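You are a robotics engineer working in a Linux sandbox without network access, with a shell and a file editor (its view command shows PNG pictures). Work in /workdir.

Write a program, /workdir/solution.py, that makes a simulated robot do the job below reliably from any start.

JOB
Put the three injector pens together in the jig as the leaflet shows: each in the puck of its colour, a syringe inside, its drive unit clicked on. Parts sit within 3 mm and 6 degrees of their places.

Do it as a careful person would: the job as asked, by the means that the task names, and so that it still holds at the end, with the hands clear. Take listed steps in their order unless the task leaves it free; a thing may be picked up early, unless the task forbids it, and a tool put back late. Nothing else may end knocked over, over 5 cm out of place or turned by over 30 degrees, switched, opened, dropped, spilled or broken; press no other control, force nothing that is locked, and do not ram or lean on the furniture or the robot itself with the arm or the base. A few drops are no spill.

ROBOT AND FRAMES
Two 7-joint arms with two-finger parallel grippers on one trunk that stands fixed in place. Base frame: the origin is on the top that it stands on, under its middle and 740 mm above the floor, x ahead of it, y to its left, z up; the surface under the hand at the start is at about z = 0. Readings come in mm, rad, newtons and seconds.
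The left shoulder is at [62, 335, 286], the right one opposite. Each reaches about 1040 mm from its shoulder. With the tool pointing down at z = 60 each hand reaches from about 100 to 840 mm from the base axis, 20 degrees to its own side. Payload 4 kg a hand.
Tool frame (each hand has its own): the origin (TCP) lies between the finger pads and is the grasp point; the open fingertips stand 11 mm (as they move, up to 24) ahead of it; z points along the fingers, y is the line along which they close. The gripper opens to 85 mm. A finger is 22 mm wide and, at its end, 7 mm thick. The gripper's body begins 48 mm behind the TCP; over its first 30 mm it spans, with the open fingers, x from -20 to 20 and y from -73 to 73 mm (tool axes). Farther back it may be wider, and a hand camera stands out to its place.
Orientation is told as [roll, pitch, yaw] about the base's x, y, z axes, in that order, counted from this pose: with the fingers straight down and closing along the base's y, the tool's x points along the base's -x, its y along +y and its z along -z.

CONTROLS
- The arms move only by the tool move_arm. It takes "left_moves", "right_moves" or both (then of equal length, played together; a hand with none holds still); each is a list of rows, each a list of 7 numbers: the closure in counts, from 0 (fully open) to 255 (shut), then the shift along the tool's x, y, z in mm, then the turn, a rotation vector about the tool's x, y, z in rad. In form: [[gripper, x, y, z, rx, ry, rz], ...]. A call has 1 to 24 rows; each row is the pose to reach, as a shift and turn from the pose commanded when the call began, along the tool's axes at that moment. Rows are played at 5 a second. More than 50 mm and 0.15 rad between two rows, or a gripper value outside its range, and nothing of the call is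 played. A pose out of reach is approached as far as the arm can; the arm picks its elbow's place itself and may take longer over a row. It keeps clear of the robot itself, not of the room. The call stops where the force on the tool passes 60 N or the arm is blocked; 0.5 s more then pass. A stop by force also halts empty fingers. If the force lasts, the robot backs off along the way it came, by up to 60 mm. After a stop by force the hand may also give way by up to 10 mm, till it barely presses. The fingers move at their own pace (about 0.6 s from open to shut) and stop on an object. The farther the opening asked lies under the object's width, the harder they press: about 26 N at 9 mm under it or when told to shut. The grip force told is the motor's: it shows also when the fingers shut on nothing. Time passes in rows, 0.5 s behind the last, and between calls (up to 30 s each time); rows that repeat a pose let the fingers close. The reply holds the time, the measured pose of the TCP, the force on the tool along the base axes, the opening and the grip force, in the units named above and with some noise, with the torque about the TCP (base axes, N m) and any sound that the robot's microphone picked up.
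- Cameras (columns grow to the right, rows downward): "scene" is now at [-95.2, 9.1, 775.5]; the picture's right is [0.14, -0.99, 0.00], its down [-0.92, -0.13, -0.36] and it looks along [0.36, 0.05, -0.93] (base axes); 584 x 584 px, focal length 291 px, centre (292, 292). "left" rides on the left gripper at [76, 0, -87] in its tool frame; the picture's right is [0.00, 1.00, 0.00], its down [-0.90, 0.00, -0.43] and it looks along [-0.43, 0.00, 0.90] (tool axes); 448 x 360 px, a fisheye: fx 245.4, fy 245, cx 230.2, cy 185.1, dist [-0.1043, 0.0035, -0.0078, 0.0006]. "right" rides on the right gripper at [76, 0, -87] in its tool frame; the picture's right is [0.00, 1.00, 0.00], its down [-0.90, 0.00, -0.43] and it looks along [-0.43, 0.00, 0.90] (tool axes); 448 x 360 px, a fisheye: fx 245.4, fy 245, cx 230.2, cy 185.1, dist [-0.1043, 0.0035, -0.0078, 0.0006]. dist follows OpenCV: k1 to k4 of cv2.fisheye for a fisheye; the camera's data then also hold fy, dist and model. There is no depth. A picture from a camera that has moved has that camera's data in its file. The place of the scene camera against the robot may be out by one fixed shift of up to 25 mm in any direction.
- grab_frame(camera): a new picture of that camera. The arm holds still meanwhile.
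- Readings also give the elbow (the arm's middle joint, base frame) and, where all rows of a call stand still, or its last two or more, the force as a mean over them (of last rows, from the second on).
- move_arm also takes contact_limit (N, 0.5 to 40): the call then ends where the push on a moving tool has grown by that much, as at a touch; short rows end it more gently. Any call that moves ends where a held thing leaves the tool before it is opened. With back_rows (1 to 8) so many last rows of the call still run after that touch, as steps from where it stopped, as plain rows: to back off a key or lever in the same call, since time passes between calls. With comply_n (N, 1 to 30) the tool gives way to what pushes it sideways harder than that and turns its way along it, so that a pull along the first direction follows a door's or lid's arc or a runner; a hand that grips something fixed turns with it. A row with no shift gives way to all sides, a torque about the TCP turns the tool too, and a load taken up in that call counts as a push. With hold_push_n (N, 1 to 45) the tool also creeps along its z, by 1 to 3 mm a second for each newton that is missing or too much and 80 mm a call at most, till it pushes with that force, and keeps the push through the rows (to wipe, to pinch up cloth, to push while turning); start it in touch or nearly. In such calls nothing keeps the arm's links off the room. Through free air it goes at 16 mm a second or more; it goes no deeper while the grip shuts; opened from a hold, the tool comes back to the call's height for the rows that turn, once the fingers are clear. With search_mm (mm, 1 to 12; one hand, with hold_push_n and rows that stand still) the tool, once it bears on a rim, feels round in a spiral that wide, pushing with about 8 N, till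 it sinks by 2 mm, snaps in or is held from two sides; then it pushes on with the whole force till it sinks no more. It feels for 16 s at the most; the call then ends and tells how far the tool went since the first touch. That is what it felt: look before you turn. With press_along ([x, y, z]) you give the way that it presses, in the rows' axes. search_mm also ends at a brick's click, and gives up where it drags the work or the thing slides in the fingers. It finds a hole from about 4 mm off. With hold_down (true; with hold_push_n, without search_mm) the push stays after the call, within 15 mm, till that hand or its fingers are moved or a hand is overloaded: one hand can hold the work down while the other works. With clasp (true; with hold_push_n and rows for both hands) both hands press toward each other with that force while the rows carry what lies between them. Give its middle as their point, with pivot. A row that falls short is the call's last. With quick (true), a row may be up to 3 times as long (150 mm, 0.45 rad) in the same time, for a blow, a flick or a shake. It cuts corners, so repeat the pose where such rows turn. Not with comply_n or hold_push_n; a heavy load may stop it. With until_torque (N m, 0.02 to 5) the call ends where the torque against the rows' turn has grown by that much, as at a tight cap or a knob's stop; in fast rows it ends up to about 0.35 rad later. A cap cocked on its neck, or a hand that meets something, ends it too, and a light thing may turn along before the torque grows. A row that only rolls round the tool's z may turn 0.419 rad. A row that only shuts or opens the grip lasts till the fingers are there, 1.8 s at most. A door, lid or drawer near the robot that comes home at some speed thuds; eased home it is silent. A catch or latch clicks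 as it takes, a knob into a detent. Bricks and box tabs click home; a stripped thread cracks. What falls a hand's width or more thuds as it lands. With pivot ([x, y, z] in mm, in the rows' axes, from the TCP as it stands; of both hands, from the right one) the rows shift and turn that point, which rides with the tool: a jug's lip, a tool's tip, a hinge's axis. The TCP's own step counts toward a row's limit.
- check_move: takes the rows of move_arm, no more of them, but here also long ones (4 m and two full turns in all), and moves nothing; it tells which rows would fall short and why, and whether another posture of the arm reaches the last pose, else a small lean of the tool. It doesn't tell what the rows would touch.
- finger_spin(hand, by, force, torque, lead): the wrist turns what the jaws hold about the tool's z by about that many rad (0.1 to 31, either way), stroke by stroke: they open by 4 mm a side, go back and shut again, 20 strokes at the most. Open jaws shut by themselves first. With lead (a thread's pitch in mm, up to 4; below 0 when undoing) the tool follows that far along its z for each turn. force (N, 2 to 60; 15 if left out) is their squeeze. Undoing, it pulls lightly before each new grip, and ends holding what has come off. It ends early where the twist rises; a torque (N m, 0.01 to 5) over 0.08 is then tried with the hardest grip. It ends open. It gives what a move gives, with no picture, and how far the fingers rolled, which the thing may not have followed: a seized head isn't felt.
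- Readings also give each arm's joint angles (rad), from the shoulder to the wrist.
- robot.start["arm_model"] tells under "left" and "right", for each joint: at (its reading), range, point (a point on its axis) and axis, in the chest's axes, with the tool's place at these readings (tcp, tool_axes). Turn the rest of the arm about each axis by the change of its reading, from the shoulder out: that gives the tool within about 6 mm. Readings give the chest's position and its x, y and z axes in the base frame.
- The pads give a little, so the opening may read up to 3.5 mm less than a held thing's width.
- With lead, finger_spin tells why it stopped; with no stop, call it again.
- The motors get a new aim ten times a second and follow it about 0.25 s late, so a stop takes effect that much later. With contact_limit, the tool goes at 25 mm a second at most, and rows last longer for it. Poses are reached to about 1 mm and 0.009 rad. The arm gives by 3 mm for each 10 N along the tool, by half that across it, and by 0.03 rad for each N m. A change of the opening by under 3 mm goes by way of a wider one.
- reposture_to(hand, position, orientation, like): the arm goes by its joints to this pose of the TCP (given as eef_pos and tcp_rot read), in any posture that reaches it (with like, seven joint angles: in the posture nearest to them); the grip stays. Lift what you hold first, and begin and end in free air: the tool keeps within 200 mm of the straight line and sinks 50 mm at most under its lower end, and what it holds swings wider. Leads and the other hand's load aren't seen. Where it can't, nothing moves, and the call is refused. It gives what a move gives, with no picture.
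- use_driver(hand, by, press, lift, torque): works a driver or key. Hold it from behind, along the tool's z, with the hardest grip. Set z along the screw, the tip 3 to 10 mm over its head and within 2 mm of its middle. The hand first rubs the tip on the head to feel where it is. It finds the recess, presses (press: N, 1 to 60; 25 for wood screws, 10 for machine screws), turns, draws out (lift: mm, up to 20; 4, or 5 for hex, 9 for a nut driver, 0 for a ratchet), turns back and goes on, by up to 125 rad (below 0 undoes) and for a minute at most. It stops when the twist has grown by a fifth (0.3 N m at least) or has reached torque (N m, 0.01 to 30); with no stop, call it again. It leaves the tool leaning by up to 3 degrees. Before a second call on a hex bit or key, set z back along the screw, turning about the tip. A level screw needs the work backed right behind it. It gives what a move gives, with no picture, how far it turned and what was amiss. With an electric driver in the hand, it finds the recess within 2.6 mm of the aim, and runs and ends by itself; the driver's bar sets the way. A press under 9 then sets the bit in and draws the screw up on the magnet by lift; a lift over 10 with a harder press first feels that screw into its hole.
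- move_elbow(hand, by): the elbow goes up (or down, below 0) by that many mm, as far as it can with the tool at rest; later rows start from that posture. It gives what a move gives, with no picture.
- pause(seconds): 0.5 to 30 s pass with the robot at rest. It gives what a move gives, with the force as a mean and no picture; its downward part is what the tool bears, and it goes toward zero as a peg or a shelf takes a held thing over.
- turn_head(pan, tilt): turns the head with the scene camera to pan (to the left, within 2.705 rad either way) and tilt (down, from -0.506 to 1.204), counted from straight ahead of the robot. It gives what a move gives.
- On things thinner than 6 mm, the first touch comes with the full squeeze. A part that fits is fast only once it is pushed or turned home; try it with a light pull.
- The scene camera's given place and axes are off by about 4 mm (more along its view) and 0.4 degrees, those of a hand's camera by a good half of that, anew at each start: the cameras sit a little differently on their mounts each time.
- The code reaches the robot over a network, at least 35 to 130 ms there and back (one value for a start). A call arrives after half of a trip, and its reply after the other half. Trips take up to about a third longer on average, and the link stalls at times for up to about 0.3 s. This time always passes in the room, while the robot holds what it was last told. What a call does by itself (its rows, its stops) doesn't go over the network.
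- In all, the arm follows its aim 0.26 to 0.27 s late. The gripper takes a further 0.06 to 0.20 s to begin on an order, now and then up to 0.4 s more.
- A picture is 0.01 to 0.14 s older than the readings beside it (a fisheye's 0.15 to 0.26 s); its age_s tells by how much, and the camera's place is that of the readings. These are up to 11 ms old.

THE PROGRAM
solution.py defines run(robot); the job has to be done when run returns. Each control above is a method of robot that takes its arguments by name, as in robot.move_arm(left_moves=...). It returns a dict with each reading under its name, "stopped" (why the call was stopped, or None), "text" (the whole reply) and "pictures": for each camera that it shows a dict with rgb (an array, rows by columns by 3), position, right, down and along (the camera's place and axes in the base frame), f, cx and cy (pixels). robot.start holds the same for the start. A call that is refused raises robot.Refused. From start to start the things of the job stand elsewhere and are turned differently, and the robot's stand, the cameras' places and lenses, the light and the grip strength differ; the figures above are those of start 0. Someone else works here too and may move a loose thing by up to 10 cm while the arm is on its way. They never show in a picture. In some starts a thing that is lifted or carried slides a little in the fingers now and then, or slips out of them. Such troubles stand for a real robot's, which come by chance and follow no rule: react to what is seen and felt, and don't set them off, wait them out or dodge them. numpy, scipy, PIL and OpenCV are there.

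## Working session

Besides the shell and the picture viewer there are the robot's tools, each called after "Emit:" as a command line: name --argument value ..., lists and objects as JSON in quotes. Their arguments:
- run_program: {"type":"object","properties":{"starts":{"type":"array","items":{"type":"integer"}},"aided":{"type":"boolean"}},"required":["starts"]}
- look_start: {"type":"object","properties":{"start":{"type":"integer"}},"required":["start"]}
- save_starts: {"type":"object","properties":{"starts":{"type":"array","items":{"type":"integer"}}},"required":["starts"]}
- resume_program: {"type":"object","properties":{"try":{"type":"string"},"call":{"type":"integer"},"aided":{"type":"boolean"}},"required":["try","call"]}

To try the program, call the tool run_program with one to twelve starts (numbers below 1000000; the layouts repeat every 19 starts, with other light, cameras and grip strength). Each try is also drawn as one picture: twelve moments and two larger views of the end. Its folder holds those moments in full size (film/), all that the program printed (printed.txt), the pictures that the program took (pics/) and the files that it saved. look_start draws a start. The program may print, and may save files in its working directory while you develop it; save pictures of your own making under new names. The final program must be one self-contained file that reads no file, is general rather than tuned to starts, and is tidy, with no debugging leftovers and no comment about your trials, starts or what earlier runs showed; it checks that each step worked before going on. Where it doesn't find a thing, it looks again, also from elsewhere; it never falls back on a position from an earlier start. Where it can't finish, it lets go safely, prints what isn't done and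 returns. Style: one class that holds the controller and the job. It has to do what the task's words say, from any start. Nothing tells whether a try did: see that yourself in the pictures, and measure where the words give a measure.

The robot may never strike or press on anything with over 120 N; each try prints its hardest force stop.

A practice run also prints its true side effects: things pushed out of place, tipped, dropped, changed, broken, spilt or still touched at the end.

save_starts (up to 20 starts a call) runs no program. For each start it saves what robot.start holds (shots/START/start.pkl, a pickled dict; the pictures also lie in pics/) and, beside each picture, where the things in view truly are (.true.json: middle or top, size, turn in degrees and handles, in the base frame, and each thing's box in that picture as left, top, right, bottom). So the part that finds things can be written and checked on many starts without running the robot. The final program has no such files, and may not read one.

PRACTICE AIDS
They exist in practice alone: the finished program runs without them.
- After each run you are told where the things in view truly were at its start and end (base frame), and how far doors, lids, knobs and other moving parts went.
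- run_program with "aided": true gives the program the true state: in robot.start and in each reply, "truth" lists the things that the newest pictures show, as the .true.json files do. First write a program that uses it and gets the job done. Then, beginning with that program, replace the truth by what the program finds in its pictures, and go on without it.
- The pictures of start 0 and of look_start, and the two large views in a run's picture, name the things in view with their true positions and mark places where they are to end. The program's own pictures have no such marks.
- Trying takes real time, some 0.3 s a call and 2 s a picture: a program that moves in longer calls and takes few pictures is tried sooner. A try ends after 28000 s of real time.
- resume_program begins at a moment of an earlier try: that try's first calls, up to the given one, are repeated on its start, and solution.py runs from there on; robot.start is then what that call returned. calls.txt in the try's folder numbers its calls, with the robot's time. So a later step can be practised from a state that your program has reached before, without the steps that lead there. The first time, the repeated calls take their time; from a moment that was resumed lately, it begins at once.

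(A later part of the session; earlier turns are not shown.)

```bash
cd /workdir && cat src/p0* src/p1* src/p2*
```

```text
"""Assemble three injector pens in their jig with a two-armed robot.

The hand cameras survey the table, and outline models of the parts are fitted to their pictures.
The leaflet's order is followed: all shells, all syringes, all drive units. Each part is measured
again before it is gripped and before it is put in, goes in under a force limit, and is checked
afterwards. After any mishap the table is surveyed anew and the step is repeated.

Lengths are in mm and angles in rad, in the base frame unless said otherwise. Every part is a
body of revolution; its pose is its foot (the end that is down in the finished pen) and its axis.
"""
from itertools import product
from types import SimpleNamespace as Record

import cv2
import numpy as np
from scipy.interpolate import interp1d
from scipy.optimize import least_squares
from scipy.spatial.transform import Rotation, Slerp

X, Y, UP = np.eye(3)
DOWN = np.diag([-1.0, 1.0, -1.0])  # the tool's axes with the fingers straight down
YAWS = np.radians(np.arange(0, 360, 10))
EASY, BLOCKED = 10.0, 100.0  # costs: the most of an easy move, and the least of one that cannot be made

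# The robot.
SIDE = {"left": 1, "right": -1}
SHOULDER = {hand: np.array([60.0, 330.0 * side, 286.0]) for hand, side in SIDE.items()}
UPPER_ARM, FOREARM, WRIST = 420.8, 314.3, 309.5
LENS, GAZE = np.array([76.0, 0.0, -87.0]), np.array([-0.26, 0.0, 0.97])  # tool frame; past the fingers
# Poses (x, y, z, yaw) of the left hand, mirrored for the right: where it waits, and surveys from.
PARK = (380, 590, 295, -1.6)
SURVEY = (PARK, (450, 250, 295, 3.1), (340, 340, 295, 1.8), (330, 30, 295, 1.6), (280, -170, 295, 1.4),
          (280, -170, 295, -2.1))

# The things of the job.
STEPS = ("shell", "syringe", "drive")
COLOURS = ("orange", "teal", "purple")
SORTS = (*((kind, colour) for kind in ("shell", "drive") for colour in COLOURS), ("syringe", None))
LENGTH = {"shell": 90.0, "syringe": 80.0, "drive": 74.0, "puck": 24.0, "cup": 16.0, "tube": 36.0, "peg": 12.0}
RADIUS = {"shell": 10.5, "syringe": 5.5, "drive": 10.5, "puck": 22.5, "cup": 15.2, "tube": 9.7, "peg": 8.0}
BAND = {"drive": (54.0, 74.0), "shell": (0.0, 38.0), "syringe": (79.0, 80.0)}  # the telling stretch
SLOPE = {"shell": 0.0, "syringe": 0.035, "drive": 0.0}  # of a lying part, toward its top
FLANGE, NECK, BORE = 7.3, 8.3, 8.7  # radii: a syringe's flange, a shell's neck, a drive unit's bore
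PLATE, BOARD = 10.0, 12.0  # tops of the jig's plate and of the two boards
HIDDEN = {None: 0.0, "puck": 24.0, "cup": 16.0, "tube": 38.0}  # how much of a part its holder hides
SEAT = {"shell": 10.0, "syringe": 22.0, "drive": 88.0}  # heights of the feet in a finished pen
RIM = {"shell": 34.0, "syringe": 100.0, "drive": 100.0}  # heights of the rims that the feet pass
SEEN, SURE = 0.2, 0.28  # scores: the least of a thing that is there, and one that leaves no doubt
# The boards: half length and width, and the rows of holders on them.
BOARDS = (((105, 70), {"cup": -35, "tube": 35}), ((105, 40), {"peg": 0}))
HOLDER_PITCH = 70.0
MAT = 580.0  # how far the plain mat reaches to either side of the jig
LEAFLET = Record(half_width=210.0, height=268.0, lean=0.47)

# Looks against the bare table (log brightness, log red/green, log blue/green) and their spreads.
LOOK = {"orange": ((-0.2, 0.68, -0.8), (0.7, 0.22, 0.35)),
        "teal": ((-0.4, -0.65, -0.09), (0.7, 0.26, 0.12)),
        "purple": ((-0.4, 0.44, 0.48), (0.7, 0.16, 0.19)),
        "white": ((0.1, 0.13, -0.135), (0.35, 0.04, 0.04)),
        "cream": ((0.05, 0.15, -0.17), (0.4, 0.04, 0.04)),
        "frosted": ((0.0, 0.11, -0.125), (0.28, 0.04, 0.04)),
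        "flange": ((0.15, 0.065, -0.115), (0.15, 0.035, 0.035)),
        "glass": ((-0.12, 0.07, -0.13), (0.22, 0.05, 0.05)),
        "streak": ((-0.2, 0.07, -0.11), (0.28, 0.06, 0.06)),
        "rubber": ((-0.4, 0.11, -0.125), (0.22, 0.04, 0.045))}
# Outlines. A line is a stretch of both sides, or the near or far half of a rim that faces the top or
# the foot. It has a height, a radius and a material, and its shading: how much a step in brightness
# toward the material speaks for it, and how much a bright ridge does.
LINES = {
    "shell": [("sides", (0, 38), 10.5, "colour", -0.1, 0.1), ("sides", (38, 78), 10.5, "frosted", 0.05, 0.05),
              ("sides", (78, 90), 8.2, "frosted", 0.0, 0.0), ("near foot", 0, 10.5, "colour", 0.1, -0.1),
              ("far foot", 0, 10.5, "colour", 0.0, 0.0), ("near top", 38, 10.5, "colour", -0.25, 0.05),
              ("near top", 78, 9.5, "frosted", -0.1, 0.15), ("near top", 90, 7.2, "frosted", -0.05, 0.2),
              ("far top", 90, 7.2, "frosted", -0.1, 0.3)],
    "syringe": [("sides", (1, 24), 3.9, "rubber", -0.05, -0.2), ("sides", (24, 62), 5.4, "glass", -0.1, -0.3),
                ("sides", (62, 73), 5.0, "rubber", -0.15, 0.05), ("near foot", 0.3, 2.5, "rubber", -0.05, -0.15),
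                ("far foot", 0.3, 2.5, "rubber", -0.05, -0.15), ("near top", 24, 4.0, "rubber", -0.3, 0.05),
                ("far top", 24, 3.8, "rubber", -0.3, 0.05), ("near foot", 62.3, 4.2, "rubber", -0.2, 0.2),
                ("near top", 73, 4.6, "rubber", 0.15, 0.1), ("near foot", 79, 7.3, "flange", 0.4, -0.05),
                ("far top", 80, 7.3, "flange", 0.25, 0.05)],
    "drive": [("sides", (0, 54), 10.5, "white", 0.1, 0.2), ("sides", (54, 74), 10.5, "colour", -0.1, 0.25),
              ("near foot", 0, 10.5, "white", 0.05, -0.15), ("far foot", 0, 10.5, "white", 0.0, -0.05),
              ("near foot", 54, 10.5, "colour", -0.2, -0.05), ("near top", 73, 10.2, "colour", 0.15, -0.05),
              ("far top", 73, 10.2, "colour", -0.15, 0.15)],
    "puck": [("sides", (0, 24), 22.5, "colour", 0.0, -0.05), ("near foot", 0, 22.5, "colour", -0.1, 0.05),
             ("near top", 24, 22.5, "colour", -0.1, 0.0), ("far top", 24, 22.5, "colour", 0.0, 0.0),
             ("near top", 24, 11.7, "colour", 0.0, 0.0)],
    "cup": [("sides", (0, 16), 15.2, "cream", 0.0, -0.05), ("near foot", 0, 15.2, "cream", 0.0, -0.1),
            ("near top", 16, 11.5, "cream", -0.2, 0.1), ("far top", 16, 15.2, "cream", 0.0, 0.0)],
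    "tube": [("sides", (0, 36), 9.7, "cream", 0.0, -0.05), ("near foot", 0, 9.7, "cream", 0.0, -0.2),
             ("near top", 36, 5.9, "cream", -0.05, 0.05), ("far top", 36, 9.7, "cream", 0.0, 0.0)]}


def norm(v):
    return np.sqrt(np.einsum("...i,...i", v, v))


def unit(v):
    return v / np.maximum(norm(v), 1e-9)[..., None]


def turn(vector):
    return Rotation.from_rotvec(vector).as_matrix()


def rotvec(matrix):
    return Rotation.from_matrix(matrix).as_rotvec()


def swing(a, b):
    """The shortest turn that takes direction a to direction b."""
    normal = np.cross(a, b)
    return unit(normal) * np.arctan2(norm(normal), a @ b)


def level(angle):
    """The level direction of that bearing."""
    return np.stack([np.cos(angle), np.sin(angle), np.zeros_like(angle)], -1)


def pairings(*choices):
    """All combinations of these choices, as one array for each."""
    return [grid.ravel() for grid in np.meshgrid(*choices)]


def paced(places, turns):
    """Poses along a way, one for each row of a move that begins and ends gently."""
    turns = Rotation.from_matrix(turns)
    steps = np.maximum(norm(np.diff(places, axis=0)) / 38, (turns[1:] * turns[:-1].inv()).magnitude() / 0.115)
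    rows = np.r_[0, np.cumsum(steps + 1e-6)]
    if rows[-1] < 0.05:
        return []
    count = np.arange(np.ceil(rows[-1]) + 2)
    way = np.cumsum(np.minimum(np.minimum(count, count[::-1]) + 1, 3))
    known, wanted = rows / rows[-1], way / way[-1]
    return list(zip(interp1d(known, places, axis=0)(wanted), Slerp(known, turns)(wanted).as_matrix()))


def frame(yaw, pitch=0.0):
    """The base's axes, pitched about y and then yawed."""
    return Rotation.from_euler("ZY", np.stack(np.broadcast_arrays(yaw, pitch), -1)).as_matrix()


def tool(yaw, pitch=0.0):
    """The tool's axes: fingers down, pitched about the closing line, then yawed."""
    return frame(yaw, pitch) @ DOWN


def bearing(v):
    return np.arctan2(v[..., 1], v[..., 0])


def changed(record, **changes):
    return Record(**{**vars(record), **changes})


def upright(kind, colour, foot):
    return Record(kind=kind, colour=colour, foot=foot, axis=UP, holder=None)


def seated(kind, puck):
    """A part of this kind as it is to end in that puck."""
    part = upright(kind, None if kind == "syringe" else puck.colour, np.array([*puck.foot[:2], SEAT[kind]]))
    return changed(part, holder="puck" if kind == "shell" else None)


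def middle(part):
    return part.foot + part.axis * LENGTH[part.kind] / 2


def overlap(part, other):
    """Whether the middle of one part would reach into the other."""
    offset = middle(part) - middle(other)
    beside = norm(np.cross(offset, other.axis)) - RADIUS[other.kind]
    beyond = abs(offset @ other.axis) - LENGTH[other.kind] / 2
    return max(beside, beyond) < RADIUS[part.kind] - 4


def spacing(part, other):
    """The least distance between the axes of two parts, seen from above."""
    a, b = (thing.foot + np.outer(np.linspace(0, LENGTH[thing.kind], 9), thing.axis) for thing in (part, other))
    return norm((a[:, None] - b)[..., :2]).min()


def reversed_part(part):
    """The part turned end for end."""
    return changed(part, foot=part.foot + part.axis * LENGTH[part.kind], axis=-part.axis)


def carried(part, place, axes):
    """A part that is given in the tool frame, with the tool at this pose."""
    return changed(part, foot=place + axes @ part.foot, axis=axes @ part.axis)


def in_tool(part, place, axes):
    """The reverse of `carried`."""
    return changed(part, foot=(part.foot - place) @ axes, axis=part.axis @ axes)


def fingertip(gap):
    """How far the fingertips stand ahead of the TCP at this opening."""
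    return 11 + 0.92 * (np.sqrt(57.15 ** 2 - (gap / 2 - 4.6) ** 2) - 42.8)


def hand_spheres(gap):
    """The hand, its camera and the wrist as spheres (x, y, z, radius) in the tool frame."""
    h, tip = gap / 2, fingertip(gap)
    half = [(x, h + 3.5, tip - z, 4) for x in (-7, 0, 7) for z in (4, 12, 20, 28, 36)]
    half += [(x, y, tip, 0) for x in (-11, 11) for y in (h, h + 7)]
    half += [(x, h + 9, tip - z, 6) for x in (-4, 4) for z in (22, 34)]
    for t in np.linspace(0, 1, 4):
        half += [(x, h + 8 + t * (4.7 - h), tip - 45 + t * (-32 - tip), 7) for x in (-13, 13)]
        half += [(x, h + 25 + t * (37 - h), tip - 49 + t * (-31 - tip), 7) for x in (-7, 7)]
    half += [(0, h + 16, tip - 46, 9), (0, 18, -68, 20), (0, 48, -80, 14), (62, 22, -165, 26)]
    body = [(0, 0, -68, 20), (0, 0, -110, 40), (76, 0, -97, 24), (48, 0, -118, 18)]
    body += [(0, 0, z, 48) for z in (-160, -210, -260, -310)]
    return np.vstack([half, np.array(half) * (1, -1, 1, 1), body])


def joints(hand, place, axes):
    """The arm's joint angles for tool poses, with the elbow up, and the room that is left.

    A room of 1 or more is comfortable; below 0 the pose is out of bounds.
    """
    reach = place - WRIST * axes[..., 2] - SHOULDER[hand]
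    span, azimuth, side = norm(reach), bearing(reach), SIDE[hand]
    c = np.clip(span, 120, 734)
    elbow = np.arccos((c * c - UPPER_ARM ** 2 - FOREARM ** 2) / (2 * UPPER_ARM * FOREARM))
    lift = np.arccos(reach[..., 2] / span) - np.arccos((UPPER_ARM ** 2 + c * c - FOREARM ** 2) / (2 * UPPER_ARM * c))
    m = np.swapaxes(frame(azimuth, lift + elbow), -1, -2) @ axes * (-1, -1, 1)
    twist, bend = side * np.arctan2(m[..., 1, 2], m[..., 0, 2]), np.arccos(np.clip(m[..., 2, 2], -1, 1))
    roll = side * np.arctan2(m[..., 2, 1], -m[..., 2, 0])
    from_other_arm = norm((reach + SHOULDER[hand] * (0, 2, 0))[..., :2])
    room = np.min([(span - 255) / 80, (722 - span) / 60, (lift + 0.1) / 0.35, (1.85 - abs(side * azimuth - 0.15)) / 0.4,
                   (1.7 - abs(twist)) / 0.5, (bend - 0.3) / 0.3, (1.95 - bend) / 0.3, (2.65 - abs(roll)) / 0.6,
                   (from_other_arm - 135) / 60], axis=0)
    return np.stack([-side * azimuth, lift, 0 * span, elbow, twist, bend, roll], -1), room


def outline(lines):
    """Points on a part's outline, in axes whose x points at the camera and whose z is the part's.

    Each has a tangent (with the material on its left), the end that must face the camera for
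    the point to show (0 if it always shows), and the material and shading of its line.
    """
    rows = []
    for shape, height, radius, material, *shading in lines:
        if shape == "sides":
            for z in np.linspace(height[0] + 2, height[1] - 2, int(np.ptp(height) / 5) + 1):
                rows += [((0, side * radius, z), (0, 0, side), 0, material, shading) for side in (1, -1)]
        else:
            half, end, count = (1 if "near" in shape else -1), (1 if "top" in shape else -1), 2 * np.ceil(radius / 2.2)
            for x, y, _ in half * level(np.pi * ((np.arange(count) + 0.5) / count - 0.5)):
                tangent = half * end * np.array([y, -x, 0])
                rows.append(((radius * x, radius * y, height), tangent, end * (half < 0), material, shading))
    points, tangents, ends, materials, shading = zip(*rows)
    return Record(points=np.float32(points), tangents=np.float32(tangents), ends=np.array(ends),
                  materials=materials, shading=np.float32(shading))


OUTLINE = {kind: outline(lines) for kind, lines in LINES.items()}


def project(view, points):
    """Pixels of these points in a hand camera's fisheye picture."""
    q = (np.float32(points) - np.float32(view.place)) @ np.float32(view.axes)
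    spread = norm(q[..., :2]) + 1e-6
    angle = np.minimum(np.arctan2(spread, q[..., 2]), 1.35)
    bent = angle * np.polyval(view.lens, angle * angle)
    return q[..., :2] * (bent / spread)[..., None] * view.focal + view.centre


def sample(image, pixels):
    return cv2.remap(image, np.float32(pixels), None, cv2.INTER_LINEAR)


def tones(rgb):
    """Log brightness and the two log colour ratios of table-relative colours."""
    r, g, b = (np.log(rgb[..., channel] + 0.07) for channel in range(3))
    return np.stack([(r + g + b) / 3 - 0.07, r - g, b - g], -1)


def warmth(tone):
    """How much redder than blue a tone is, against the bare table."""
    return tone[..., 1] - tone[..., 2]


def likeness(tone, look):
    """How well tones fit a look, from 0 to 1."""
    return np.exp(-0.5 * norm((tone - look[..., 0, :]) / look[..., 1, :]) ** 2)


CELL = 2.5
TABLE = np.stack(np.meshgrid(np.arange(20, 780, CELL), np.arange(-590, 590, CELL), [0.0]), -1)[:, :, 0]
SLIDING = np.array([[1.0, 0, 0, 1, 0, 0], [0, 1, 0, 0, 1, 0]])  # the freedom of a thing that stands


class PenAssembler:
    """The controller and the job. One hand works at a time; the other waits at the side.

    A step that goes wrong raises RuntimeError.
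    """

    def __init__(self, robot):
        self.robot, self.state = robot, robot.start
        self.random = np.random.default_rng(0)
        self.hand, self.gap = "left", 85.0
        self.aimed = self.pose()  # the pose that the working hand was last told
        self.mount = {}  # per hand: how its camera truly sits
        self.views = []  # what was seen in and since the last survey
        self.first_views = []  # the first survey's views, without the parts
        self.wall = 560.0  # how far ahead the arms may go; cautious until the wall is found
        self.leaflet, self.slabs, self.holders = None, [], []
        self.pucks = {}
        self.loose = []  # parts that are still to be fitted
        self.fitted = {}  # (kind, colour of the pen): part
        self.clicked = set()  # the colours of the pens whose drive unit has clicked on
        self.pen = None  # the colour of the pen in work
        self.held = None  # the part in the hand, in the tool frame
        self.unsure = False  # whether a mishap has left the state of the table unknown
        self.unease = dict.fromkeys(SIDE, 0.0)  # grows as a hand fails, and makes plans vary
        self.shunned = []  # places of the wrist that could not be reached

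    # ------------------------------------------------------------------ moving

    def reading(self, name):
        return np.array(self.state[f"{self.hand}_{name}"], float)

    def pose(self):
        return self.reading("eef_pos"), Rotation.from_euler("xyz", self.reading("tcp_rot")).as_matrix() @ DOWN

    def take_reply(self, reply):
        """Keep the readings of a call that moved the arm, and count on from where it now is."""
        self.state = reply
        self.aimed = self.pose()
        snapped = any(line.startswith("heard") and "snap" in line for line in reply["text"].splitlines())
        if snapped and self.held and self.held.kind == "drive":
            self.clicked.add(self.held.colour)

    def play(self, poses, rest=0, **feel):
        """Move the hand through the poses, one a row. Tells whether a touch ended the move."""
        poses = list(poses) + [poses[-1]] * rest
        counts = np.interp(self.gap, [0, 35.5, 52.6, 85], [255, 150, 100, 0])
        for first in range(0, len(poses), 20):
            (origin, basis), batch = self.aimed, poses[first:first + 20]
            rows = np.array([[counts, *(place - origin) @ basis, *rotvec(basis.T @ axes)] for place, axes in batch])
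            self.take_reply(self.robot.move_arm(**{f"{self.hand}_moves": rows.tolist()}, **feel))
            stopped = self.state["stopped"]
            if stopped and "left the tool" in stopped:
                raise RuntimeError(stopped)
            if feel and (stopped or "hold_push_n" in feel):
                return True
            (place, axes), (goal, goal_axes) = self.pose(), batch[-1]
            slip, twist = place - goal, rotvec(axes @ goal_axes.T)
            if stopped or norm(slip) > 12 or norm(twist) > 0.1:
                self.shunned.append(poses[-1][0] - WRIST * poses[-1][1][:, 2])
                raise RuntimeError(stopped or "the arm fell short of its aim")
            if norm(slip) < 3 and norm(twist) < 0.03:
                self.aimed = goal + 0.3 * slip, turn(0.3 * twist) @ goal_axes
        return False

    def line(self, place, axes=None, step=25.0, rest=0, **feel):
        """Move straight to a pose. Tells whether a touch ended the move."""
        origin, basis = self.aimed
        twist = np.zeros(3) if axes is None else rotvec(axes @ basis.T)
        count = int(np.ceil(max(norm(place - origin) / step, norm(twist) / 0.09, 1)))
        shares = np.arange(1, count + 1) / count
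        return self.play([(origin + (place - origin) * t, turn(twist * t) @ basis) for t in shares], rest, **feel)

    def rise(self, height, **options):
        return self.line(self.aimed[0] + UP * height, **options)

    def settle(self, place, axes):
        """Move to a pose nearby, and once or twice more if the hand is not right there."""
        for _ in range(3):
            self.line(place, axes, step=12, rest=1)
            if norm((self.pose()[0] - place) * (1, 1, 0.5)) < 0.7:
                break

    def press(self, force, **feel):
        """Push straight down with that force."""
        self.play([self.aimed], rest=8, hold_push_n=force, press_along=(-self.aimed[1][2]).tolist(), **feel)

    def set_fingers(self, gap):
        self.gap = gap
        self.play([self.aimed], rest=2)

    def polar(self, place, axes, roll):
        """A pose as the wrist's bearing and distance from the shoulder, the tool's yaw and its lean.

        Of the yaws that differ by full turns, the one that goes with this wrist roll is given.
        """
        reach = place - WRIST * axes[:, 2] - SHOULDER[self.hand]
        lean = swing(-UP, axes[:, 2])
        about = bearing(reach) + np.pi - SIDE[self.hand] * roll
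        yaw = about + (bearing(turn(-lean) @ -axes[:, 0]) - about + np.pi) % (2 * np.pi) - np.pi
        return np.array([bearing(reach), norm(reach[:2]), yaw, *lean[:2]])

    def arc(self, place, axes, spheres, lift, pull, righting):
        """A way round the shoulder, above the things on the table, from over the hand to over a pose.

        It is that much higher than need be, and in its middle that much nearer to the robot and more erect.
        """
        origin, basis = self.aimed
        start = self.polar(origin, basis, self.reading("joint angles")[6])
        end = self.polar(place, axes, joints(self.hand, place, axes)[0][6])
        azimuth, radius, yaw, *lean = np.linspace(start, end, 25).T
        hump = np.minimum(3 - abs(np.linspace(-3, 3, 25)), 2)[:, None] / 2
        turns = turn(np.c_[(*lean, 0 * yaw)] * (1 - righting * hump)) @ tool(yaw)
        places = SHOULDER[self.hand] + radius[:, None] * level(azimuth) + WRIST * turns[..., 2] - pull * hump * X
        height = 118 + lift - (turns[:, 2] @ spheres[:, :3].T - spheres[:, 3]).min()
        places[:, 2] = np.linspace(max(origin[2], height), max(place[2], height), 25)
        return places, turns

    def best_arc(self, place, axes):
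        """The arc to a pose that leaves the most room in the arm and around the hand for the least detour."""
        spheres, best = self.spheres(), Record(cost=np.inf)
        for lift, pull, righting in product((0, 25, 55, 100, 160), (0, 60, 130, 220, -60), (0, 0.8)):
            cost = lift / 100 + abs(pull) / 100 + righting + self.unease[self.hand] * self.random.random()
            if cost < best.cost:
                places, turns = self.arc(place, axes, spheres, lift, pull, righting)
                clear = np.minimum(self.clearance(places, turns, spheres), 10 - self.overreach(places, turns, spheres))
                margins = np.array([clear / 14, joints(self.hand, places, turns)[1] / 0.4])
                cost += 5 * (np.maximum(1 - margins, 0) ** 2).sum()
                if cost < best.cost:
                    best = Record(cost=cost, places=places, turns=turns, margins=margins)
        if (best.margins.min(1) < np.minimum(best.margins[:, 0], 0) - 0.3).any():
            self.shunned.append(place - WRIST * axes[:, 2])
            raise RuntimeError("no free way for the arm")
        return best.places, best.turns

    def travel(self, place, axes):
        """Go to a pose: straight up, along an arc, and straight down."""
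        (origin, basis), (places, turns) = self.aimed, self.best_arc(place, axes)
        up, down = paced([origin, places[0]], [basis, basis]), paced([places[-1], place], [axes, axes])
        self.play(up + paced(places, turns) + down or [(place, axes)], rest=1)
        if 0.6 < abs(self.reading("joint angles")[2]) < 1.4:
            self.take_reply(self.robot.move_elbow(hand=self.hand, by=200))
            self.line(place, axes, rest=1)

    def station(self, x, y, z, yaw):
        side = SIDE[self.hand]
        return np.array([x, y * side, z], float), tool(yaw * side)

    def unfold(self):
        """Lift the hand high, draw it in, and take it to its own side with the elbow up."""
        self.rise(380 - self.aimed[0][2])
        drawn_in = SHOULDER[self.hand] + 350 * level(bearing(self.aimed[0] - SHOULDER[self.hand]))
        self.line(drawn_in * (1, 1, 0) + 380 * UP, step=30)
        place, axes = self.station(400, 560, 380, 3.7 - 1.5 * np.sign(self.reading("joint angles")[6]))
        self.take_reply(self.robot.reposture_to(
            hand=self.hand, position=place.tolist(), like=joints(self.hand, place, axes)[0].tolist(),
            orientation=Rotation.from_matrix(axes @ DOWN).as_euler("xyz").tolist()))

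    def park(self):
        self.gap = 0.0
        if abs(self.reading("joint angles")[2]) > 1.4:
            self.unfold()
        self.travel(*self.station(*PARK))

    def use(self, hand):
        """Make this hand the working one."""
        if hand != self.hand:
            self.park()
            self.hand = hand
            self.aimed = self.pose()
```

```bash
cd /workdir && cat src/p3*
```

```text
    # ------------------------------------------------------------------ planning

    def spheres(self):
        """The hand, with what it holds, as spheres in the tool frame."""
        if not self.held:
            return hand_spheres(self.gap)
        part, radius = self.held, RADIUS[self.held.kind]
        along = np.linspace(radius, LENGTH[part.kind] - radius, 7)
        return np.vstack([hand_spheres(2 * radius), np.c_[part.foot + np.outer(along, part.axis), [radius] * 7]])

    def clearance(self, places, axes, spheres, skip=None):
        """The least distance of the spheres from the things around, for each pose of the tool.

        The small spheres of the fingers may come close to a surface from above, where a touch is
        felt and does no harm, so that height counts many times over for them.
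        """
        points = np.float32(places[:, None] + spheres[:, :3] @ np.swapaxes(axes, -1, -2))
        radii, z = spheres[:, 3], points[..., 2]
        gaps = [(-1000.0, z)]  # for each thing: how far beside it, and how far above it
        unseen = [seated("drive", puck) for puck in self.pucks.values() if self.unsure]
        rods = [(part.foot, part.axis * LENGTH[part.kind], RADIUS[part.kind])
                for part in (*self.pucks.values(), *self.holders, *self.loose, *self.fitted.values(), *unseen)
                if part is not skip]
        rods += [(place * (1, 1, 0), 700 * UP, 60) for place in (0 * UP, *SHOULDER.values())]
        for foot, rod, radius in rods:
            offset, flat = points[..., :2] - np.float32(foot[:2]), np.float32(rod[:2])
            share = np.clip(offset @ flat / (flat @ flat), 0, 1) if norm(flat) > 10 else np.float32(rod[2] > 0)
            top = foot[2] + share * rod[2] + radius * norm(flat) / norm(rod)
            gaps.append((norm(offset - share[..., None] * flat) - radius, z - top))
        for centre, yaw, half, top in self.slabs:
            gaps.append(((abs((points - centre) @ frame(yaw))[..., :2] - half).max(-1), z - top))
        if self.leaflet:
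            gaps.append((self.before_leaflet(points), z - LEAFLET.height))
        distances = [np.hypot(np.maximum(beside, 0), np.maximum(above, 0)) + np.minimum(np.maximum(beside, above), 0)
                     + 13 * (radii <= 4) * np.maximum(above - radii, 0) for beside, above in gaps]
        return (np.min(distances, axis=0) - radii).min(-1)

    def before_leaflet(self, points):
        """How far the points are in front of the leaning leaflet, or beside it."""
        x, y, z = np.moveaxis((points - self.leaflet.foot) @ frame(self.leaflet.yaw, LEAFLET.lean), -1, 0)
        return np.maximum(-x, abs(y) - LEAFLET.half_width)

    def overreach(self, places, axes, spheres):
        """How much too close to the wall the spheres come, for each pose of the tool."""
        return (places[:, :1] + axes[:, 0] @ spheres[:, :3].T + spheres[:, 3]).max(1) - self.wall

    def strain(self, places, axes, gap, skip=None):
        """For each hand, the cost of these poses: little room in the arm or around it, or a failure close by."""
        spheres = hand_spheres(gap)
        clear = np.minimum(self.clearance(places, axes, spheres, skip), -self.overreach(places, axes, spheres))
        failures = sum(norm(places - WRIST * axes[..., 2] - wrist) < 40 for wrist in self.shunned)
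        costs = {}
        for hand in SIDE:
            lifted = places + UP * np.maximum(215 - places[:, 2:], 0)
            room = np.minimum(joints(hand, places, axes)[1], joints(hand, lifted, axes)[1])
            margin = 1.5 + min(2 * self.unease[hand], 4) * self.random.random()
            costs[hand] = (3 * np.maximum(1 - room, 0) ** 2 + 8 * np.maximum(1 - clear / 18, 0) ** 2 + 6 * failures
                           + BLOCKED * ((room < 0) | (clear < margin))
                           + self.unease[hand] * self.random.random(len(places)))
        return costs

    @staticmethod
    def grip(part, pitch, along, contact, **more):
        """The part in the tool frame: pitched about the closing line, that point of it at `contact`."""
        axis = np.array([np.sin(pitch), 0, -np.cos(pitch)])
        return changed(part, foot=contact - along * axis, axis=axis, holder=None, contact=contact, pitch=pitch, **more)

    def corner_grip(self, part, pitch, along, bite, gap, cost):
        """A grip in which the fingertips' corner reaches past the part's axis by that share of its radius."""
        radius = RADIUS[part.kind]
        inward, tip = np.sign(pitch) * np.array([np.cos(pitch), 0, np.sin(pitch)]), fingertip(min(2 * radius, gap))
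        corner, farthest = np.array([11 * np.sin(2 * pitch), 0, tip]), 11 * abs(inward[0]) + tip * inward[2]
        contact = corner + inward * (farthest - bite * radius - corner @ inward)
        return self.grip(part, pitch, along, contact, width=2 * radius, gap=gap, cost=cost + abs(along - 50) / 10)

    def grips(self, part):
        """Ways to hold the part: deep between the pads or, where the table is in the way, by their corner."""
        width = 2 * RADIUS[part.kind]
        if part.axis[2] > 0.95:
            along, depth, width = (79.3, 7, 2 * FLANGE) if part.kind == "syringe" else (60, 5, width)
            return [self.grip(part, pitch, along, depth * UP, width=width, gap=width + spare,
                              cost=5 * abs(pitch) + 2 * pitch + cost)
                    for pitch in np.radians(np.arange(-45, 46, 15)) for spare, cost in ((20, 0), (9, 2))]
        pitches = np.radians(np.outer((1, -1), (42, 52, 70, 90, 110, 130, 15, 30))).T.ravel()
        deep = [self.grip(part, pitch, 60, 7 * UP, width=width, gap=width + 14, cost=0) for pitch in pitches]
        return deep + [self.corner_grip(part, pitch, along, bite, width + spare, 1 + 8 * (0.88 - bite) + cost)
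                       for pitch in pitches[:-4] for along in (50, 62, 36) for bite in (0.88, 0.6)
                       for spare, cost in ((14, 0), (7, 2))]

    def takes(self, part, grip, skip=None):
        """The tool's poses that grip the part in this way, and their costs for each hand."""
        axes = frame(bearing(part.axis), np.arccos(np.clip(part.axis[2], -1, 1))) @ tool(YAWS, grip.pitch)
        axes = axes[(axes[:, 2, 2] < -0.5) & (abs(axes[:, 2, 1]) < 0.55)]
        if not len(axes):
            return None
        places = part.foot - axes @ grip.foot
        costs = self.strain(places, axes, grip.gap, skip or part)
        return places, axes, {hand: cost + 5 * abs(axes[:, 2, 1]) for hand, cost in costs.items()}

    @staticmethod
    def release_height(grip, goal):
        """The lowest that the foot can go at an upright goal with the fingers above its rim."""
        corners = np.array([[x, 0, fingertip(grip.width)] for x in (-11, 11)])
        return max(goal.place[2], goal.rim + 2 - ((corners - grip.foot) @ grip.axis).min())

    def puts(self, grip, goals, skip=None):
        """The tool's poses that bring the gripped part to one of the goals, and their costs.

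        Where the fingers are in the way, the part has to be let go from a little higher, at a cost.
        """
        places, axes, extra, spheres = [], [], [], hand_spheres(grip.gap)
        for goal in goals:
            if goal.upright:
                turns = tool(YAWS) @ turn(swing(grip.axis, -UP))
                height = self.release_height(grip, goal)
                places.append([*goal.place[:2], height] - turns @ grip.foot)
                cost = max(height - goal.place[2] - 47, 0)
            else:
                turns = tool(YAWS, np.clip(grip.pitch - np.copysign(np.pi / 2, grip.pitch), -0.9, 0.9))
                rise = abs(turns[0, 2] @ grip.axis)
                resting = rise * LENGTH[grip.kind] / 2 + np.sqrt(1 - rise ** 2) * (RADIUS[grip.kind] + 1)
                lowest = (spheres[:, :3] - middle(grip)) @ turns[0, 2] - spheres[:, 3] - 5 * (spheres[:, 3] > 4)
                height = max(resting, 1 - lowest.min())
                places.append(goal.place + UP * height - turns @ middle(grip))
                cost = height - resting + np.interp(bearing(turns @ grip.axis), YAWS, goal.retake, period=2 * np.pi)
            axes.append(turns)
            unfit = (turns[:, 2, 2] > -0.5) | (height > goal.place[2] + 57)
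            extra.append(goal.cost + cost + BLOCKED * unfit + 6 * np.maximum(turns[:, 2, 2] + 0.75, 0))
        places, axes = np.concatenate(places), np.concatenate(axes)
        costs = self.strain(places, axes, grip.gap, skip)
        return places, axes, {hand: cost + np.concatenate(extra) for hand, cost in costs.items()}

    def retake(self, part, place):
        """For each bearing in which the part could lie there, the cost of gripping it so as to set it upright.

        A syringe cannot stand, so the hand that grips it must also reach its seat in that grip.
        """
        costs, seats = [], [self.seat(part.kind)] if part.kind == "syringe" else []
        for pitch in np.radians((42, 52 if seats else -52)):
            grip = self.corner_grip(part, pitch, 50, 0.6, 2 * RADIUS[part.kind] + 14, 0)
            axes = tool(YAWS + np.pi * (pitch > 0), pitch - np.copysign(np.pi / 2, pitch))
            places = place + UP * (RADIUS[part.kind] + 1) - axes @ middle(grip)
            onward = self.puts(grip, seats, part)[2] if seats else dict.fromkeys(SIDE, 0)
            costs += [cost + np.min(onward[hand]) for hand, cost in self.strain(places, axes, grip.gap, part).items()]
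        return np.minimum(np.min(costs, axis=0), 2 * EASY)

    def plan(self, part, grips, goals=(), limit=BLOCKED):
        """The easiest of these grips that can take the part to one of the goals, or None if all cost too much."""
        best = Record(cost=limit)
        for grip in sorted(grips, key=lambda grip: grip.cost):
            takes = self.takes(part, grip) if grip.cost < best.cost else None
            if not takes or grip.cost + min(cost.min() for cost in takes[2].values()) > best.cost:
                continue
            put_costs = self.puts(grip, goals, part)[2] if goals else dict.fromkeys(SIDE, 0)
            for hand, costs in takes[2].items():
                roll = joints(hand, *takes[:2])[0][:, 6]
                costs = costs + grip.cost + np.min(put_costs[hand]) + 0.1 * abs(roll)
                costs += self.unease[hand] + (hand != self.hand)
                index = costs.argmin()
                if costs[index] < best.cost:
                    best = Record(cost=costs[index], hand=hand, grip=grip, place=takes[0][index], axes=takes[1][index])
        return best if best.cost < limit else None

    def plan_rake(self, part):
        """How to set the fingertips astride a fallen part and draw it to where it can be gripped, or None."""
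        radius, length = RADIUS[part.kind], LENGTH[part.kind]
        pitches = np.radians(np.outer((1, -1), (90, 65, 115, 48, 132))).ravel()
        holds = [self.corner_grip(part, pitch, length / 2 + along, -0.8, 1.2 * radius,
                                  cost=2 * abs(np.cos(pitch)) + abs(along) / 20)
                 for pitch in pitches for along in range(-33, 34, 11)]
        plans = list(filter(None, (self.plan(part, [hold]) for hold in holds)))
        grips = [self.corner_grip(part, pitch, 50, 0.6, 2 * radius + 14, 0) for pitch in np.radians((90, -45, 70, -70))]

        def passable(plan, shift):
            rod = plan.grip.foot + np.outer(np.linspace(radius, length - radius, 7), plan.grip.axis)
            spheres = np.vstack([hand_spheres(plan.grip.gap), np.c_[rod, [radius - 1.2] * 7]])
            places = plan.place + np.outer(np.linspace(0, 1, 13), shift) + UP
            clear = self.clearance(places, np.array([plan.axes] * 13), spheres, part)
            return clear.min() > min(clear[0] - 0.5, 5)

        def trouble(shift):
            takes = filter(None, (self.takes(changed(part, foot=part.foot + shift), grip, part) for grip in grips))
            gripping = sum(min(12, *map(np.min, take[2].values())) for take in takes)
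            return gripping + norm(shift) / 60 + 2 * self.random.random()

        ways, now = level(bearing(part.axis) + YAWS[::3]), trouble(0 * UP)
        moves = [Record(shift=far * way, gain=now - trouble(far * way)) for far in (30, 55, 90) for way in ways]
        for plan, move in sorted(product(plans, moves), key=lambda pair: pair[0].cost - pair[1].gain):
            if passable(plan, move.shift):
                return changed(plan, **vars(move))
        return None

    def plan_put(self, goals):
        """The easiest pose of the working hand that has the held part at one of the goals, and that goal."""
        places, axes, costs = self.puts(self.held, goals)
        roll = joints(self.hand, places, axes)[0][:, 6]
        index = (costs[self.hand] + 0.2 * abs(roll - self.reading("joint angles")[6])).argmin()
        if costs[self.hand][index] >= BLOCKED:
            raise RuntimeError(f"no way to put the {self.held.kind} down")
        return places[index], axes[index], goals[index // len(YAWS)]

    def free_spots(self, part, upright):
        """Goals on the open table, away from the pucks and fallen parts. A part is not laid down where it lies."""
        places = TABLE[76:400:6, 56:180:6].reshape(-1, 3)
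        axes = np.broadcast_to(np.eye(3), (len(places), 3, 3))
        flat = np.c_[40 * level(YAWS[::3]) + 6 * UP, [5.0] * 12]
        bare = self.clearance(places, axes, flat, part) > 0
        space = self.clearance(places, axes, np.array([[0, 0, 100, 50.0]]), part)
        from_jig = np.min([norm((places - puck.foot)[:, :2]) for puck in self.pucks.values()], axis=0)
        costs = 20 * ~bare + np.maximum(45 - space, 0) / 8 + np.maximum(120 - from_jig, 0) / 10
        costs += (norm(places - (300, 0, 0)) + norm(places - part.foot)) / 300
        costs += sum(self.unease.values()) * self.random.random(len(places))
        costs += 20 * (not upright) * (norm(places - middle(part)) < 70)
        fallen = [other for other in self.loose if other is not part and other.axis[2] < 1]
        costs += sum(8 * (norm(places - middle(other)) < 110) for other in fallen)
        costs -= costs.min()
        goals = []
        for _ in range(10):
            place, cost = places[costs.argmin()], costs.min()
            retake = None if upright else self.retake(part, place)
            goals.append(Record(place=place, upright=upright, rim=0, cost=cost, retake=retake))
            costs[norm(places - place) < 90] = np.inf
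        return goals

    def viewpoints(self, hand, target, distances):
        """Poses from which that hand's camera sees the target, spread round it, each with its cost."""
        azimuth, found = bearing(target - SHOULDER[hand]), []
        offsets, extras, pitches = pairings(np.linspace(-0.6, 0.6, 7), (0, 40, 80), (0, 0.3, -0.3))
        for distance, about in zip(distances, np.linspace(5.1, 1.2, len(distances))):
            axes = tool(azimuth + SIDE[hand] * (about + offsets), pitches)
            places = target - axes @ LENS - (axes @ GAZE) * (distance + extras[:, None])
            costs = self.strain(places, axes, 0.0)[hand] + abs(offsets) + extras / 30 + 8 * abs(pitches)
            if costs.min() < BLOCKED:
                found.append(Record(pose=(places[costs.argmin()], axes[costs.argmin()]), cost=costs.min()))
        return found
```

```bash
cd /workdir && cat src/p6*
```

```text
    # ------------------------------------------------------------------ handling

    def holding(self):
        return bool(self.held) and self.reading("finger_gap") > 4

    def foot_height(self):
        return carried(self.held, *self.pose()).foot[2]

    def upright_at(self, foot, axes):
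        """The pose nearest to these axes in which the held part is upright with its foot there."""
        axes = turn(swing(axes @ self.held.axis, UP)) @ axes
        return foot - axes @ self.held.foot, axes

    def replace(self, part, by=None):
        self.loose = [other for other in self.loose if other is not part] + [by] * bool(by)
        return by

    def inspect(self, part):
        """Look at a fallen part from all round, and find how it lies."""
        self.views = self.look_round(middle(part))
        self.replace(part)
        fits = [self.fit_freely(guess, self.views, 2.5) for guess in (part, reversed_part(part))]
        found = self.search(part.kind, part.colour, self.views)
        fits += [fit for fit in found if norm(middle(fit) - middle(part)) < 110]
        seen = max(fits, key=lambda fit: fit.score)
        if seen.score < SEEN:
            raise RuntimeError(f"the {part.kind} is not where it seemed to be")
        return self.replace(part, seen)

    def reach_for(self, part, plan, beyond=0.0):
        """Bring the open fingers to the part, following it with the camera. Gives the part as last seen."""
        self.use(plan.hand)
        self.gap, grip, axes, views = plan.grip.gap, plan.grip, plan.axes, []
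        self.travel(plan.place + UP * 60, axes)
        for far in (True, False):
            views.append(self.look())
            seen = self.measure(part, views)
            if seen.score < SEEN or norm(middle(seen) - middle(part)) > 7:
                raise RuntimeError(f"the {part.kind} is no longer where it was seen")
            part = self.replace(part, seen)
            axes = turn(swing(axes @ grip.axis, part.axis)) @ axes
            place = part.foot - axes @ grip.foot
            if far:
                self.line(place + UP * 45, axes)
            if far or norm(place - self.pose()[0]) > 0.8:
                if self.line(place + UP * beyond * far, axes, step=5, rest=1, contact_limit=3):
                    if self.pose()[0][2] - place[2] > 2.5:
                        raise RuntimeError(f"the fingers met something on the way to the {part.kind}")
                    self.rise(1.0)
        return part

    def pick(self, part, plan):
        """Grip the part and lift it. After a failure, the fingers go deeper for a part of uncertain height."""
        part, grip = self.reach_for(part, plan), plan.grip
        deeper = 0 if part.settled else min(2 * sum(self.unease.values()), 5)
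        if deeper and self.rise(-deeper, step=2, rest=1, contact_limit=3):
            self.rise(1.0)
        self.set_fingers(0.0)
        if not grip.width - 4 < self.reading("finger_gap") < grip.width + 5:
            self.set_fingers(grip.gap)
            raise RuntimeError(f"the fingers did not close on the {part.kind}")
        self.held = changed(grip, foot=in_tool(part, *self.pose()).foot * (1, 0, 1), firm=part.settled, put_asides=0)
        self.replace(part)
        self.rise(45, step=9)

    def rake(self, part, plan):
        """Press lightly on a fallen part with the fingertips astride it, and draw it into the open."""
        part = self.reach_for(part, plan, 6.0)
        self.press(3)
        self.line(self.aimed[0] + plan.shift, step=4, hold_push_n=3, press_along=(-self.aimed[1][2]).tolist())
        self.rise(40, step=8)
        return self.replace(part, changed(part, foot=part.foot + plan.shift))

    def let_go(self):
        """Open the fingers, lift them off, and give the part's pose."""
        part = carried(self.held, *self.pose())
        self.set_fingers(self.held.gap)
        self.held = None
        self.rise(60, step=15, rest=1)
        return Record(kind=part.kind, colour=part.colour, foot=part.foot, axis=part.axis, holder=None)

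    def set_down(self, goals):
        """Stand or lay the held part on the open table."""
        place, axes, goal = self.plan_put(goals)
        self.travel(place + UP * 70, axes)
        views = [self.look()]
        self.rise(-25, rest=1)
        self.measure_held(views + [self.look()])
        part = carried(self.held, place, axes)
        if goal.upright:
            place, axes = self.upright_at(part.foot * (1, 1, 0), axes)
        self.line(place + UP * 25, axes)
        if not self.line(place - UP * 15, step=2, contact_limit=2):
            raise RuntimeError(f"the {part.kind} did not come to rest on the table")
        part = self.let_go()
        part = self.stand(part, [self.look()]) if goal.upright else part
        self.loose.append(part)
        if goal.upright and part.score < SEEN:
            raise RuntimeError(f"the {part.kind} did not stay standing")
        return part

    def advance(self, part, moves, seat=None):
        """Pick the part up for its seat, or else stand it in the open, lay it there or draw it there.

        Gives the part as it then rests, or None once it is held. Easy moves come first, the less so the more
        moves have been made with it. If it is hemmed in, a neighbour is moved away instead.
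        """
        if part.axis[2] < 1:
            part = self.inspect(part)
        lies, grips = part.axis[2] < 0.95, self.grips(part)
        options = [(grips, self.free_spots(part, upright)) for upright in (True, False)[part.kind == "syringe":]]
        if seat and (part.kind == "syringe" or not lies):
            # The camera cannot tell how a part swivels in the fingers if it sees it square from the side.
            direct = [grip for grip in grips if grip.pitch > -0.6], [seat]
            lay_flat_first = lies and not part.settled and moves < 2
            options = [*options, direct] if lay_flat_first else [direct, *options]
        for limit in (EASY * (1 + moves) + 2 * max(self.unease.values()), BLOCKED)[not lies:]:
            for grips, goals in options:
                plan = self.plan(part, grips, goals, limit)
                if plan:
                    self.pick(part, plan)
                    return None if goals[0] is seat else self.set_down(goals)
            plan = self.plan_rake(part) if lies else None
            if plan and (plan.gain > 2 or limit == BLOCKED):
                return self.rake(part, plan)
            neighbours = [other for other in self.loose if other is not part and spacing(part, other) < 45
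                          and (limit == BLOCKED or other.axis[2] == 1 and other.kind != "syringe")]
            if seat and neighbours:
                self.advance(min(neighbours, key=lambda other: spacing(part, other)), moves)
                return part
        raise RuntimeError(f"no way to grip the {part.kind}")

    # ------------------------------------------------------------------ the job

    def seat(self, kind):
        """The goal of a part of this kind in the pen in work."""
        place = np.array([*self.pucks[self.pen].foot[:2], SEAT[kind]])
        return Record(place=place, upright=True, rim=RIM[kind], cost=0)

    def view_of_rim(self, rim, axes, height):
        """A view with the held part so high over the rim, and just so far aside that it does not hide it."""
        place, axes = self.upright_at(rim + UP * height, axes)
        shifts = np.reshape(np.arange(0, 80, 8)[:, None, None] * level(YAWS[::3]), (-1, 3))
        spheres = self.spheres()
        rays, around = unit((rim - place - shifts) @ axes - LENS), spheres[:, :3] - LENS
        hidden = (norm(np.cross(rays[:, None], around)) < spheres[:, 3] + 0.06 * norm(around)) & (spheres[:, 2] > -90)
        costs = self.strain(place + shifts, np.array([axes] * len(shifts)), self.held.width)[self.hand]
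        hidden = hidden.any(1) | (shifts @ axes[:, 0] > 1)
        place = place + shifts[(costs + EASY * hidden + norm(shifts) / 10 + abs(shifts @ axes[:, 1]) / 20).argmin()]
        if norm(place - self.aimed[0]) < 45 and norm(rotvec(axes @ self.aimed[1].T)) < 0.7:
            self.line(place, axes, rest=1)
        else:
            self.travel(place, axes)
        return self.look()

    def line_up(self, kind):
        """Bring the held part to its pen and measure both. Gives the pen's axis and the tool's axes, or None."""
        goal = self.seat(kind)
        base = self.pucks[self.pen] if kind == "shell" else self.fitted["shell", self.pen]
        axes = self.plan_put([goal])[1]
        rim = np.array([*goal.place[:2], goal.rim])
        for _ in range(3):
            views = [self.view_of_rim(rim, axes, height) for height in (68, 45)]
            axes = self.upright_at(rim, axes)[1]
            if not self.measure_held(views):
                return None
            if norm(self.upright_at(rim, axes)[1] - axes).max() < 0.08:
                break
        seen = self.measure(base, [self.without(view, [carried(self.held, *view.hand)]) for view in views])
        if seen.score < 0.7 * SEEN or norm((seen.foot - rim)[:2]) > 6:
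            return None
        self.line(*self.upright_at(seen.foot * (1, 1, 0) + UP * (goal.rim + 25), axes), step=12)
        return seen.foot * (1, 1, 0), axes

    def put_shell_in(self, centre, axes):
        self.settle(*self.upright_at(centre + UP * (RIM["shell"] + 5), axes))
        self.line(*self.upright_at(centre + UP * (SEAT["shell"] - 3), axes), step=4, contact_limit=3)
        if self.foot_height() > SEAT["shell"] + 6:
            self.press(8, search_mm=4)
        return self.foot_height() < RIM["shell"] - 12

    def feed(self, centre, axes, height, depth, sway):
        """Lower the held part from that height toward that depth, and that far to one side if it meets something."""
        for offset in (0 * X, Y, -Y, X, -X):
            spot = centre + sway * axes @ offset * (1, 1, 0)
            self.settle(*self.upright_at(spot + UP * height, axes))
            self.line(*self.upright_at(spot + UP * depth, axes), step=5, contact_limit=2.5)
            if self.foot_height() < depth + 5:
                return True
            height = min(self.foot_height() + 5, RIM[self.held.kind] + 5)
            self.rise(5)
        return False

    def put_syringe_in(self, centre, axes):
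        """Dip the syringe's cap into the neck, and lower it as far as the fingers allow.

        It swivels aside at a touch too light to be felt, so a picture has to show that the cap is inside.
        """
        dipped, straight = RIM["syringe"] - 15, self.held
        if not self.feed(centre, axes, RIM["syringe"] + 5, dipped, 1.8):
            return False
        self.held = changed(straight, firm=False)
        inside = self.measure_held([self.look()]) and norm((carried(self.held, *self.pose()).foot - centre)[:2]) < 6.5
        self.held = straight
        return inside and self.feed(centre, axes, dipped, self.release_height(straight, self.seat("syringe")), 1.0)

    def put_drive_on(self, centre, axes):
        """Hook the tilted drive unit's bore over the neck, right it, and push it home."""
        rim = centre + UP * RIM["drive"]
        _, axes = self.upright_at(rim, axes)
        sides = level(YAWS[::3])
        turns = turn(0.49 * np.cross(UP, sides)) @ axes
        places = rim - turns @ self.held.foot
        side = sides[(self.strain(places, turns, 2 * RADIUS["drive"])[self.hand] + turns[:, 2, 2]).argmin()]
        lip = self.held.foot + BORE * side @ axes  # the low edge of the bore, in the tool frame

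        def hooked(out, height, tilt):
            turned = turn(0.49 * tilt * np.cross(UP, side)) @ axes
            return rim + side * (NECK + out) + UP * height - turned @ lip, turned

        self.line(*hooked(4, 10, 1), rest=1)
        self.line(*hooked(4, 10, 1))
        height = -3.5
        if self.line(*hooked(4, height, 1), step=3, contact_limit=2):
            place, turned = self.pose()
            height = (place + turned @ lip - rim)[2] + 0.6
        self.play([hooked(out, height, 1) for out in (2, 0, -1.5, -3)], rest=1, contact_limit=4)
        righting = [hooked(-3, height - (height + 3.5) * t, 1 - t) for t in np.arange(1, 11) / 10]
        self.play(righting, rest=1, contact_limit=4)
        self.line(*hooked(0, -14, 0), step=2, contact_limit=4)
        if self.foot_height() > SEAT["drive"] + 7.5:
            return False
        for force in (16, 24, 32):
            self.press(force)
            if self.pen in self.clicked:
                break
        self.rise(force * 0.25)
        return self.pen in self.clicked or self.shell_follows()

    def shell_follows(self):
        """Try the drive unit with a short pull, and see whether the shell comes along."""
        self.rise(14, step=4, rest=1)
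        shell = self.fitted["shell", self.pen]
        view = self.without(self.look(), [carried(self.held, *self.pose())])
        stayed, followed = self.score(shell, shell.foot + np.outer((0, 14), UP), np.array([UP, UP]), [view])
        if followed > stayed:
            self.clicked.add(self.pen)
            self.rise(-15, step=3, contact_limit=4)
        return followed > stayed

    def confirm(self, part):
        """Check in a picture that a part which has been let go is in its place. Gives it as seen, or None."""
        if part.kind == "syringe":
            poses = [stop.pose for stop in self.viewpoints(self.hand, part.foot + UP * LENGTH["syringe"], (180,) * 5)]
            poses.sort(key=lambda pose: norm(pose[1] - self.aimed[1]).max())
            views = self.look_from(poses[:1]) or [self.look()]
            return None if self.neck_is_open(self.measure(self.fitted["shell", self.pen], views), views) else part
        seen = self.measure(part, [self.look()])
        return seen if seen.score > SEEN and norm(seen.foot - part.foot) < 4 else None

    def fetch(self, kind):
        """Pick up the part of this kind for the pen in work, in a grip that can put it in."""
        parts = [part for part in self.loose if part.kind == kind and part.colour in (None, self.pen)]
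        if not parts:
            raise RuntimeError(f"no {kind} is seen")
        fallen_first = sum(self.unease.values()) < 4
        part = min(parts, key=lambda part: ((part.axis[2] < 1) != fallen_first, part.foot[0]))
        for moves in range(7):
            part = self.advance(part, moves, self.seat(kind))
            if not part:
                return
        raise RuntimeError(f"no grip found that puts the {kind} in")

    def fit(self, kind):
        """Fit the part of this kind to the pen in work."""
        if (kind, self.pen) in self.fitted:
            return
        if kind != "shell":
            self.fit(STEPS[STEPS.index(kind) - 1])
        self.fetch(kind)
        put_in = {"shell": self.put_shell_in, "syringe": self.put_syringe_in, "drive": self.put_drive_on}[kind]
        for _ in range(5):
            lined_up = self.line_up(kind)
            if lined_up and put_in(*lined_up):
                break
            self.rise(max(RIM[kind] + 25 - self.foot_height(), 0), step=8)
            self.held.firm = self.held.firm and not lined_up
            self.unease[self.hand] += 0.7
        else:
            raise RuntimeError(f"the {kind} does not go in")
        self.let_go()
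        part = self.confirm(seated(kind, self.pucks[self.pen]))
        if not part:
            raise RuntimeError(f"the {kind} is not seen in its place")
        self.fitted[kind, self.pen] = part

    def make_room(self):
        """Stand up the drive units that lie, and move away those that crowd a puck."""
        for part in list(self.loose):
            crowds = min(norm((middle(part) - puck.foot)[:2]) for puck in self.pucks.values()) < 58
            if part.kind == "drive" and (crowds or part.axis[2] < 1):
                for moves in range(5):
                    part = self.advance(part, moves)
                    if part.axis[2] == 1:
                        break

    def put_aside(self):
        """Set the held part down in the open. If that keeps failing, lower it where it is till it touches."""
        self.held.put_asides += 1
        if self.held.put_asides > 3:
            self.rise(-self.aimed[0][2], step=4, contact_limit=2)
            self.let_go()
            return
        part = carried(self.held, *self.aimed)
        goals = [changed(goal, cost=goal.cost + EASY) for goal in self.free_spots(part, False)]
        self.set_down(goals if part.kind == "syringe" else goals + self.free_spots(part, True))

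    def withdraw(self):
        """Take the hand up out of the way, with anything that it still holds set down on the table."""
        self.aimed = self.pose()
        if not self.holding():
            self.held, self.gap = None, max(self.gap, float(self.reading("finger_gap")))
        elif self.held.kind == "drive" and self.held.colour in self.clicked:
            self.let_go()
        self.rise(max(215 - self.aimed[0][2], 0), step=15)
        if self.held:
            self.put_aside()

    def persist(self, step, *arguments, tries=6):
        """Do a step. After each mishap, get clear, survey the table and try again."""
        for attempt in range(tries):
            try:
                if self.unsure:
                    self.withdraw()
                    self.survey(again=attempt > 1)
                self.unsure = False
                step(*arguments)
                self.unease = dict.fromkeys(SIDE, 0.0)
                return True
            except (RuntimeError, ValueError, self.robot.Refused) as mishap:
                print(f"Mishap: {mishap}")
                self.unsure = True
                self.unease[self.hand] += 1.0
        return False

    def begin(self):
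        """Bring both arms to their waiting places and survey the table."""
        if self.first_views:
            return
        for hand in SIDE:
            self.hand = hand
            self.aimed = self.pose()
            self.unfold()
            self.park()
        self.survey()

    def review(self):
        """Look the pens over, and do again what is not as it was left."""
        done, self.views = list(self.fitted), self.look_at_jig()
        self.check_pens()
        if any(step not in self.fitted for step in done):
            self.survey()
            for kind, self.pen in done:
                self.fit(kind)

    def finish(self):
        """Leave both hands empty and clear."""
        self.withdraw()
        self.park()

    def assemble(self):
        if self.persist(self.begin, tries=3):
            self.persist(self.make_room, tries=3)
            pens = COLOURS
            for kind in STEPS:
                for self.pen in pens * 2:
                    if (kind, self.pen) not in self.fitted:
                        self.persist(self.fit, kind)
                pens = [colour for colour in pens if (kind, colour) in self.fitted]
            self.persist(self.review, tries=2)
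        for _ in range(3):
            self.unsure = False
            if self.persist(self.finish, tries=1):
                break
        missing = [f"{colour} {kind}" for kind in STEPS for colour in COLOURS if (kind, colour) not in self.fitted]
        print("Not fitted: " + ", ".join(missing) if missing else "All three pens are assembled.")


def run(robot):
    PenAssembler(robot).assemble()
```

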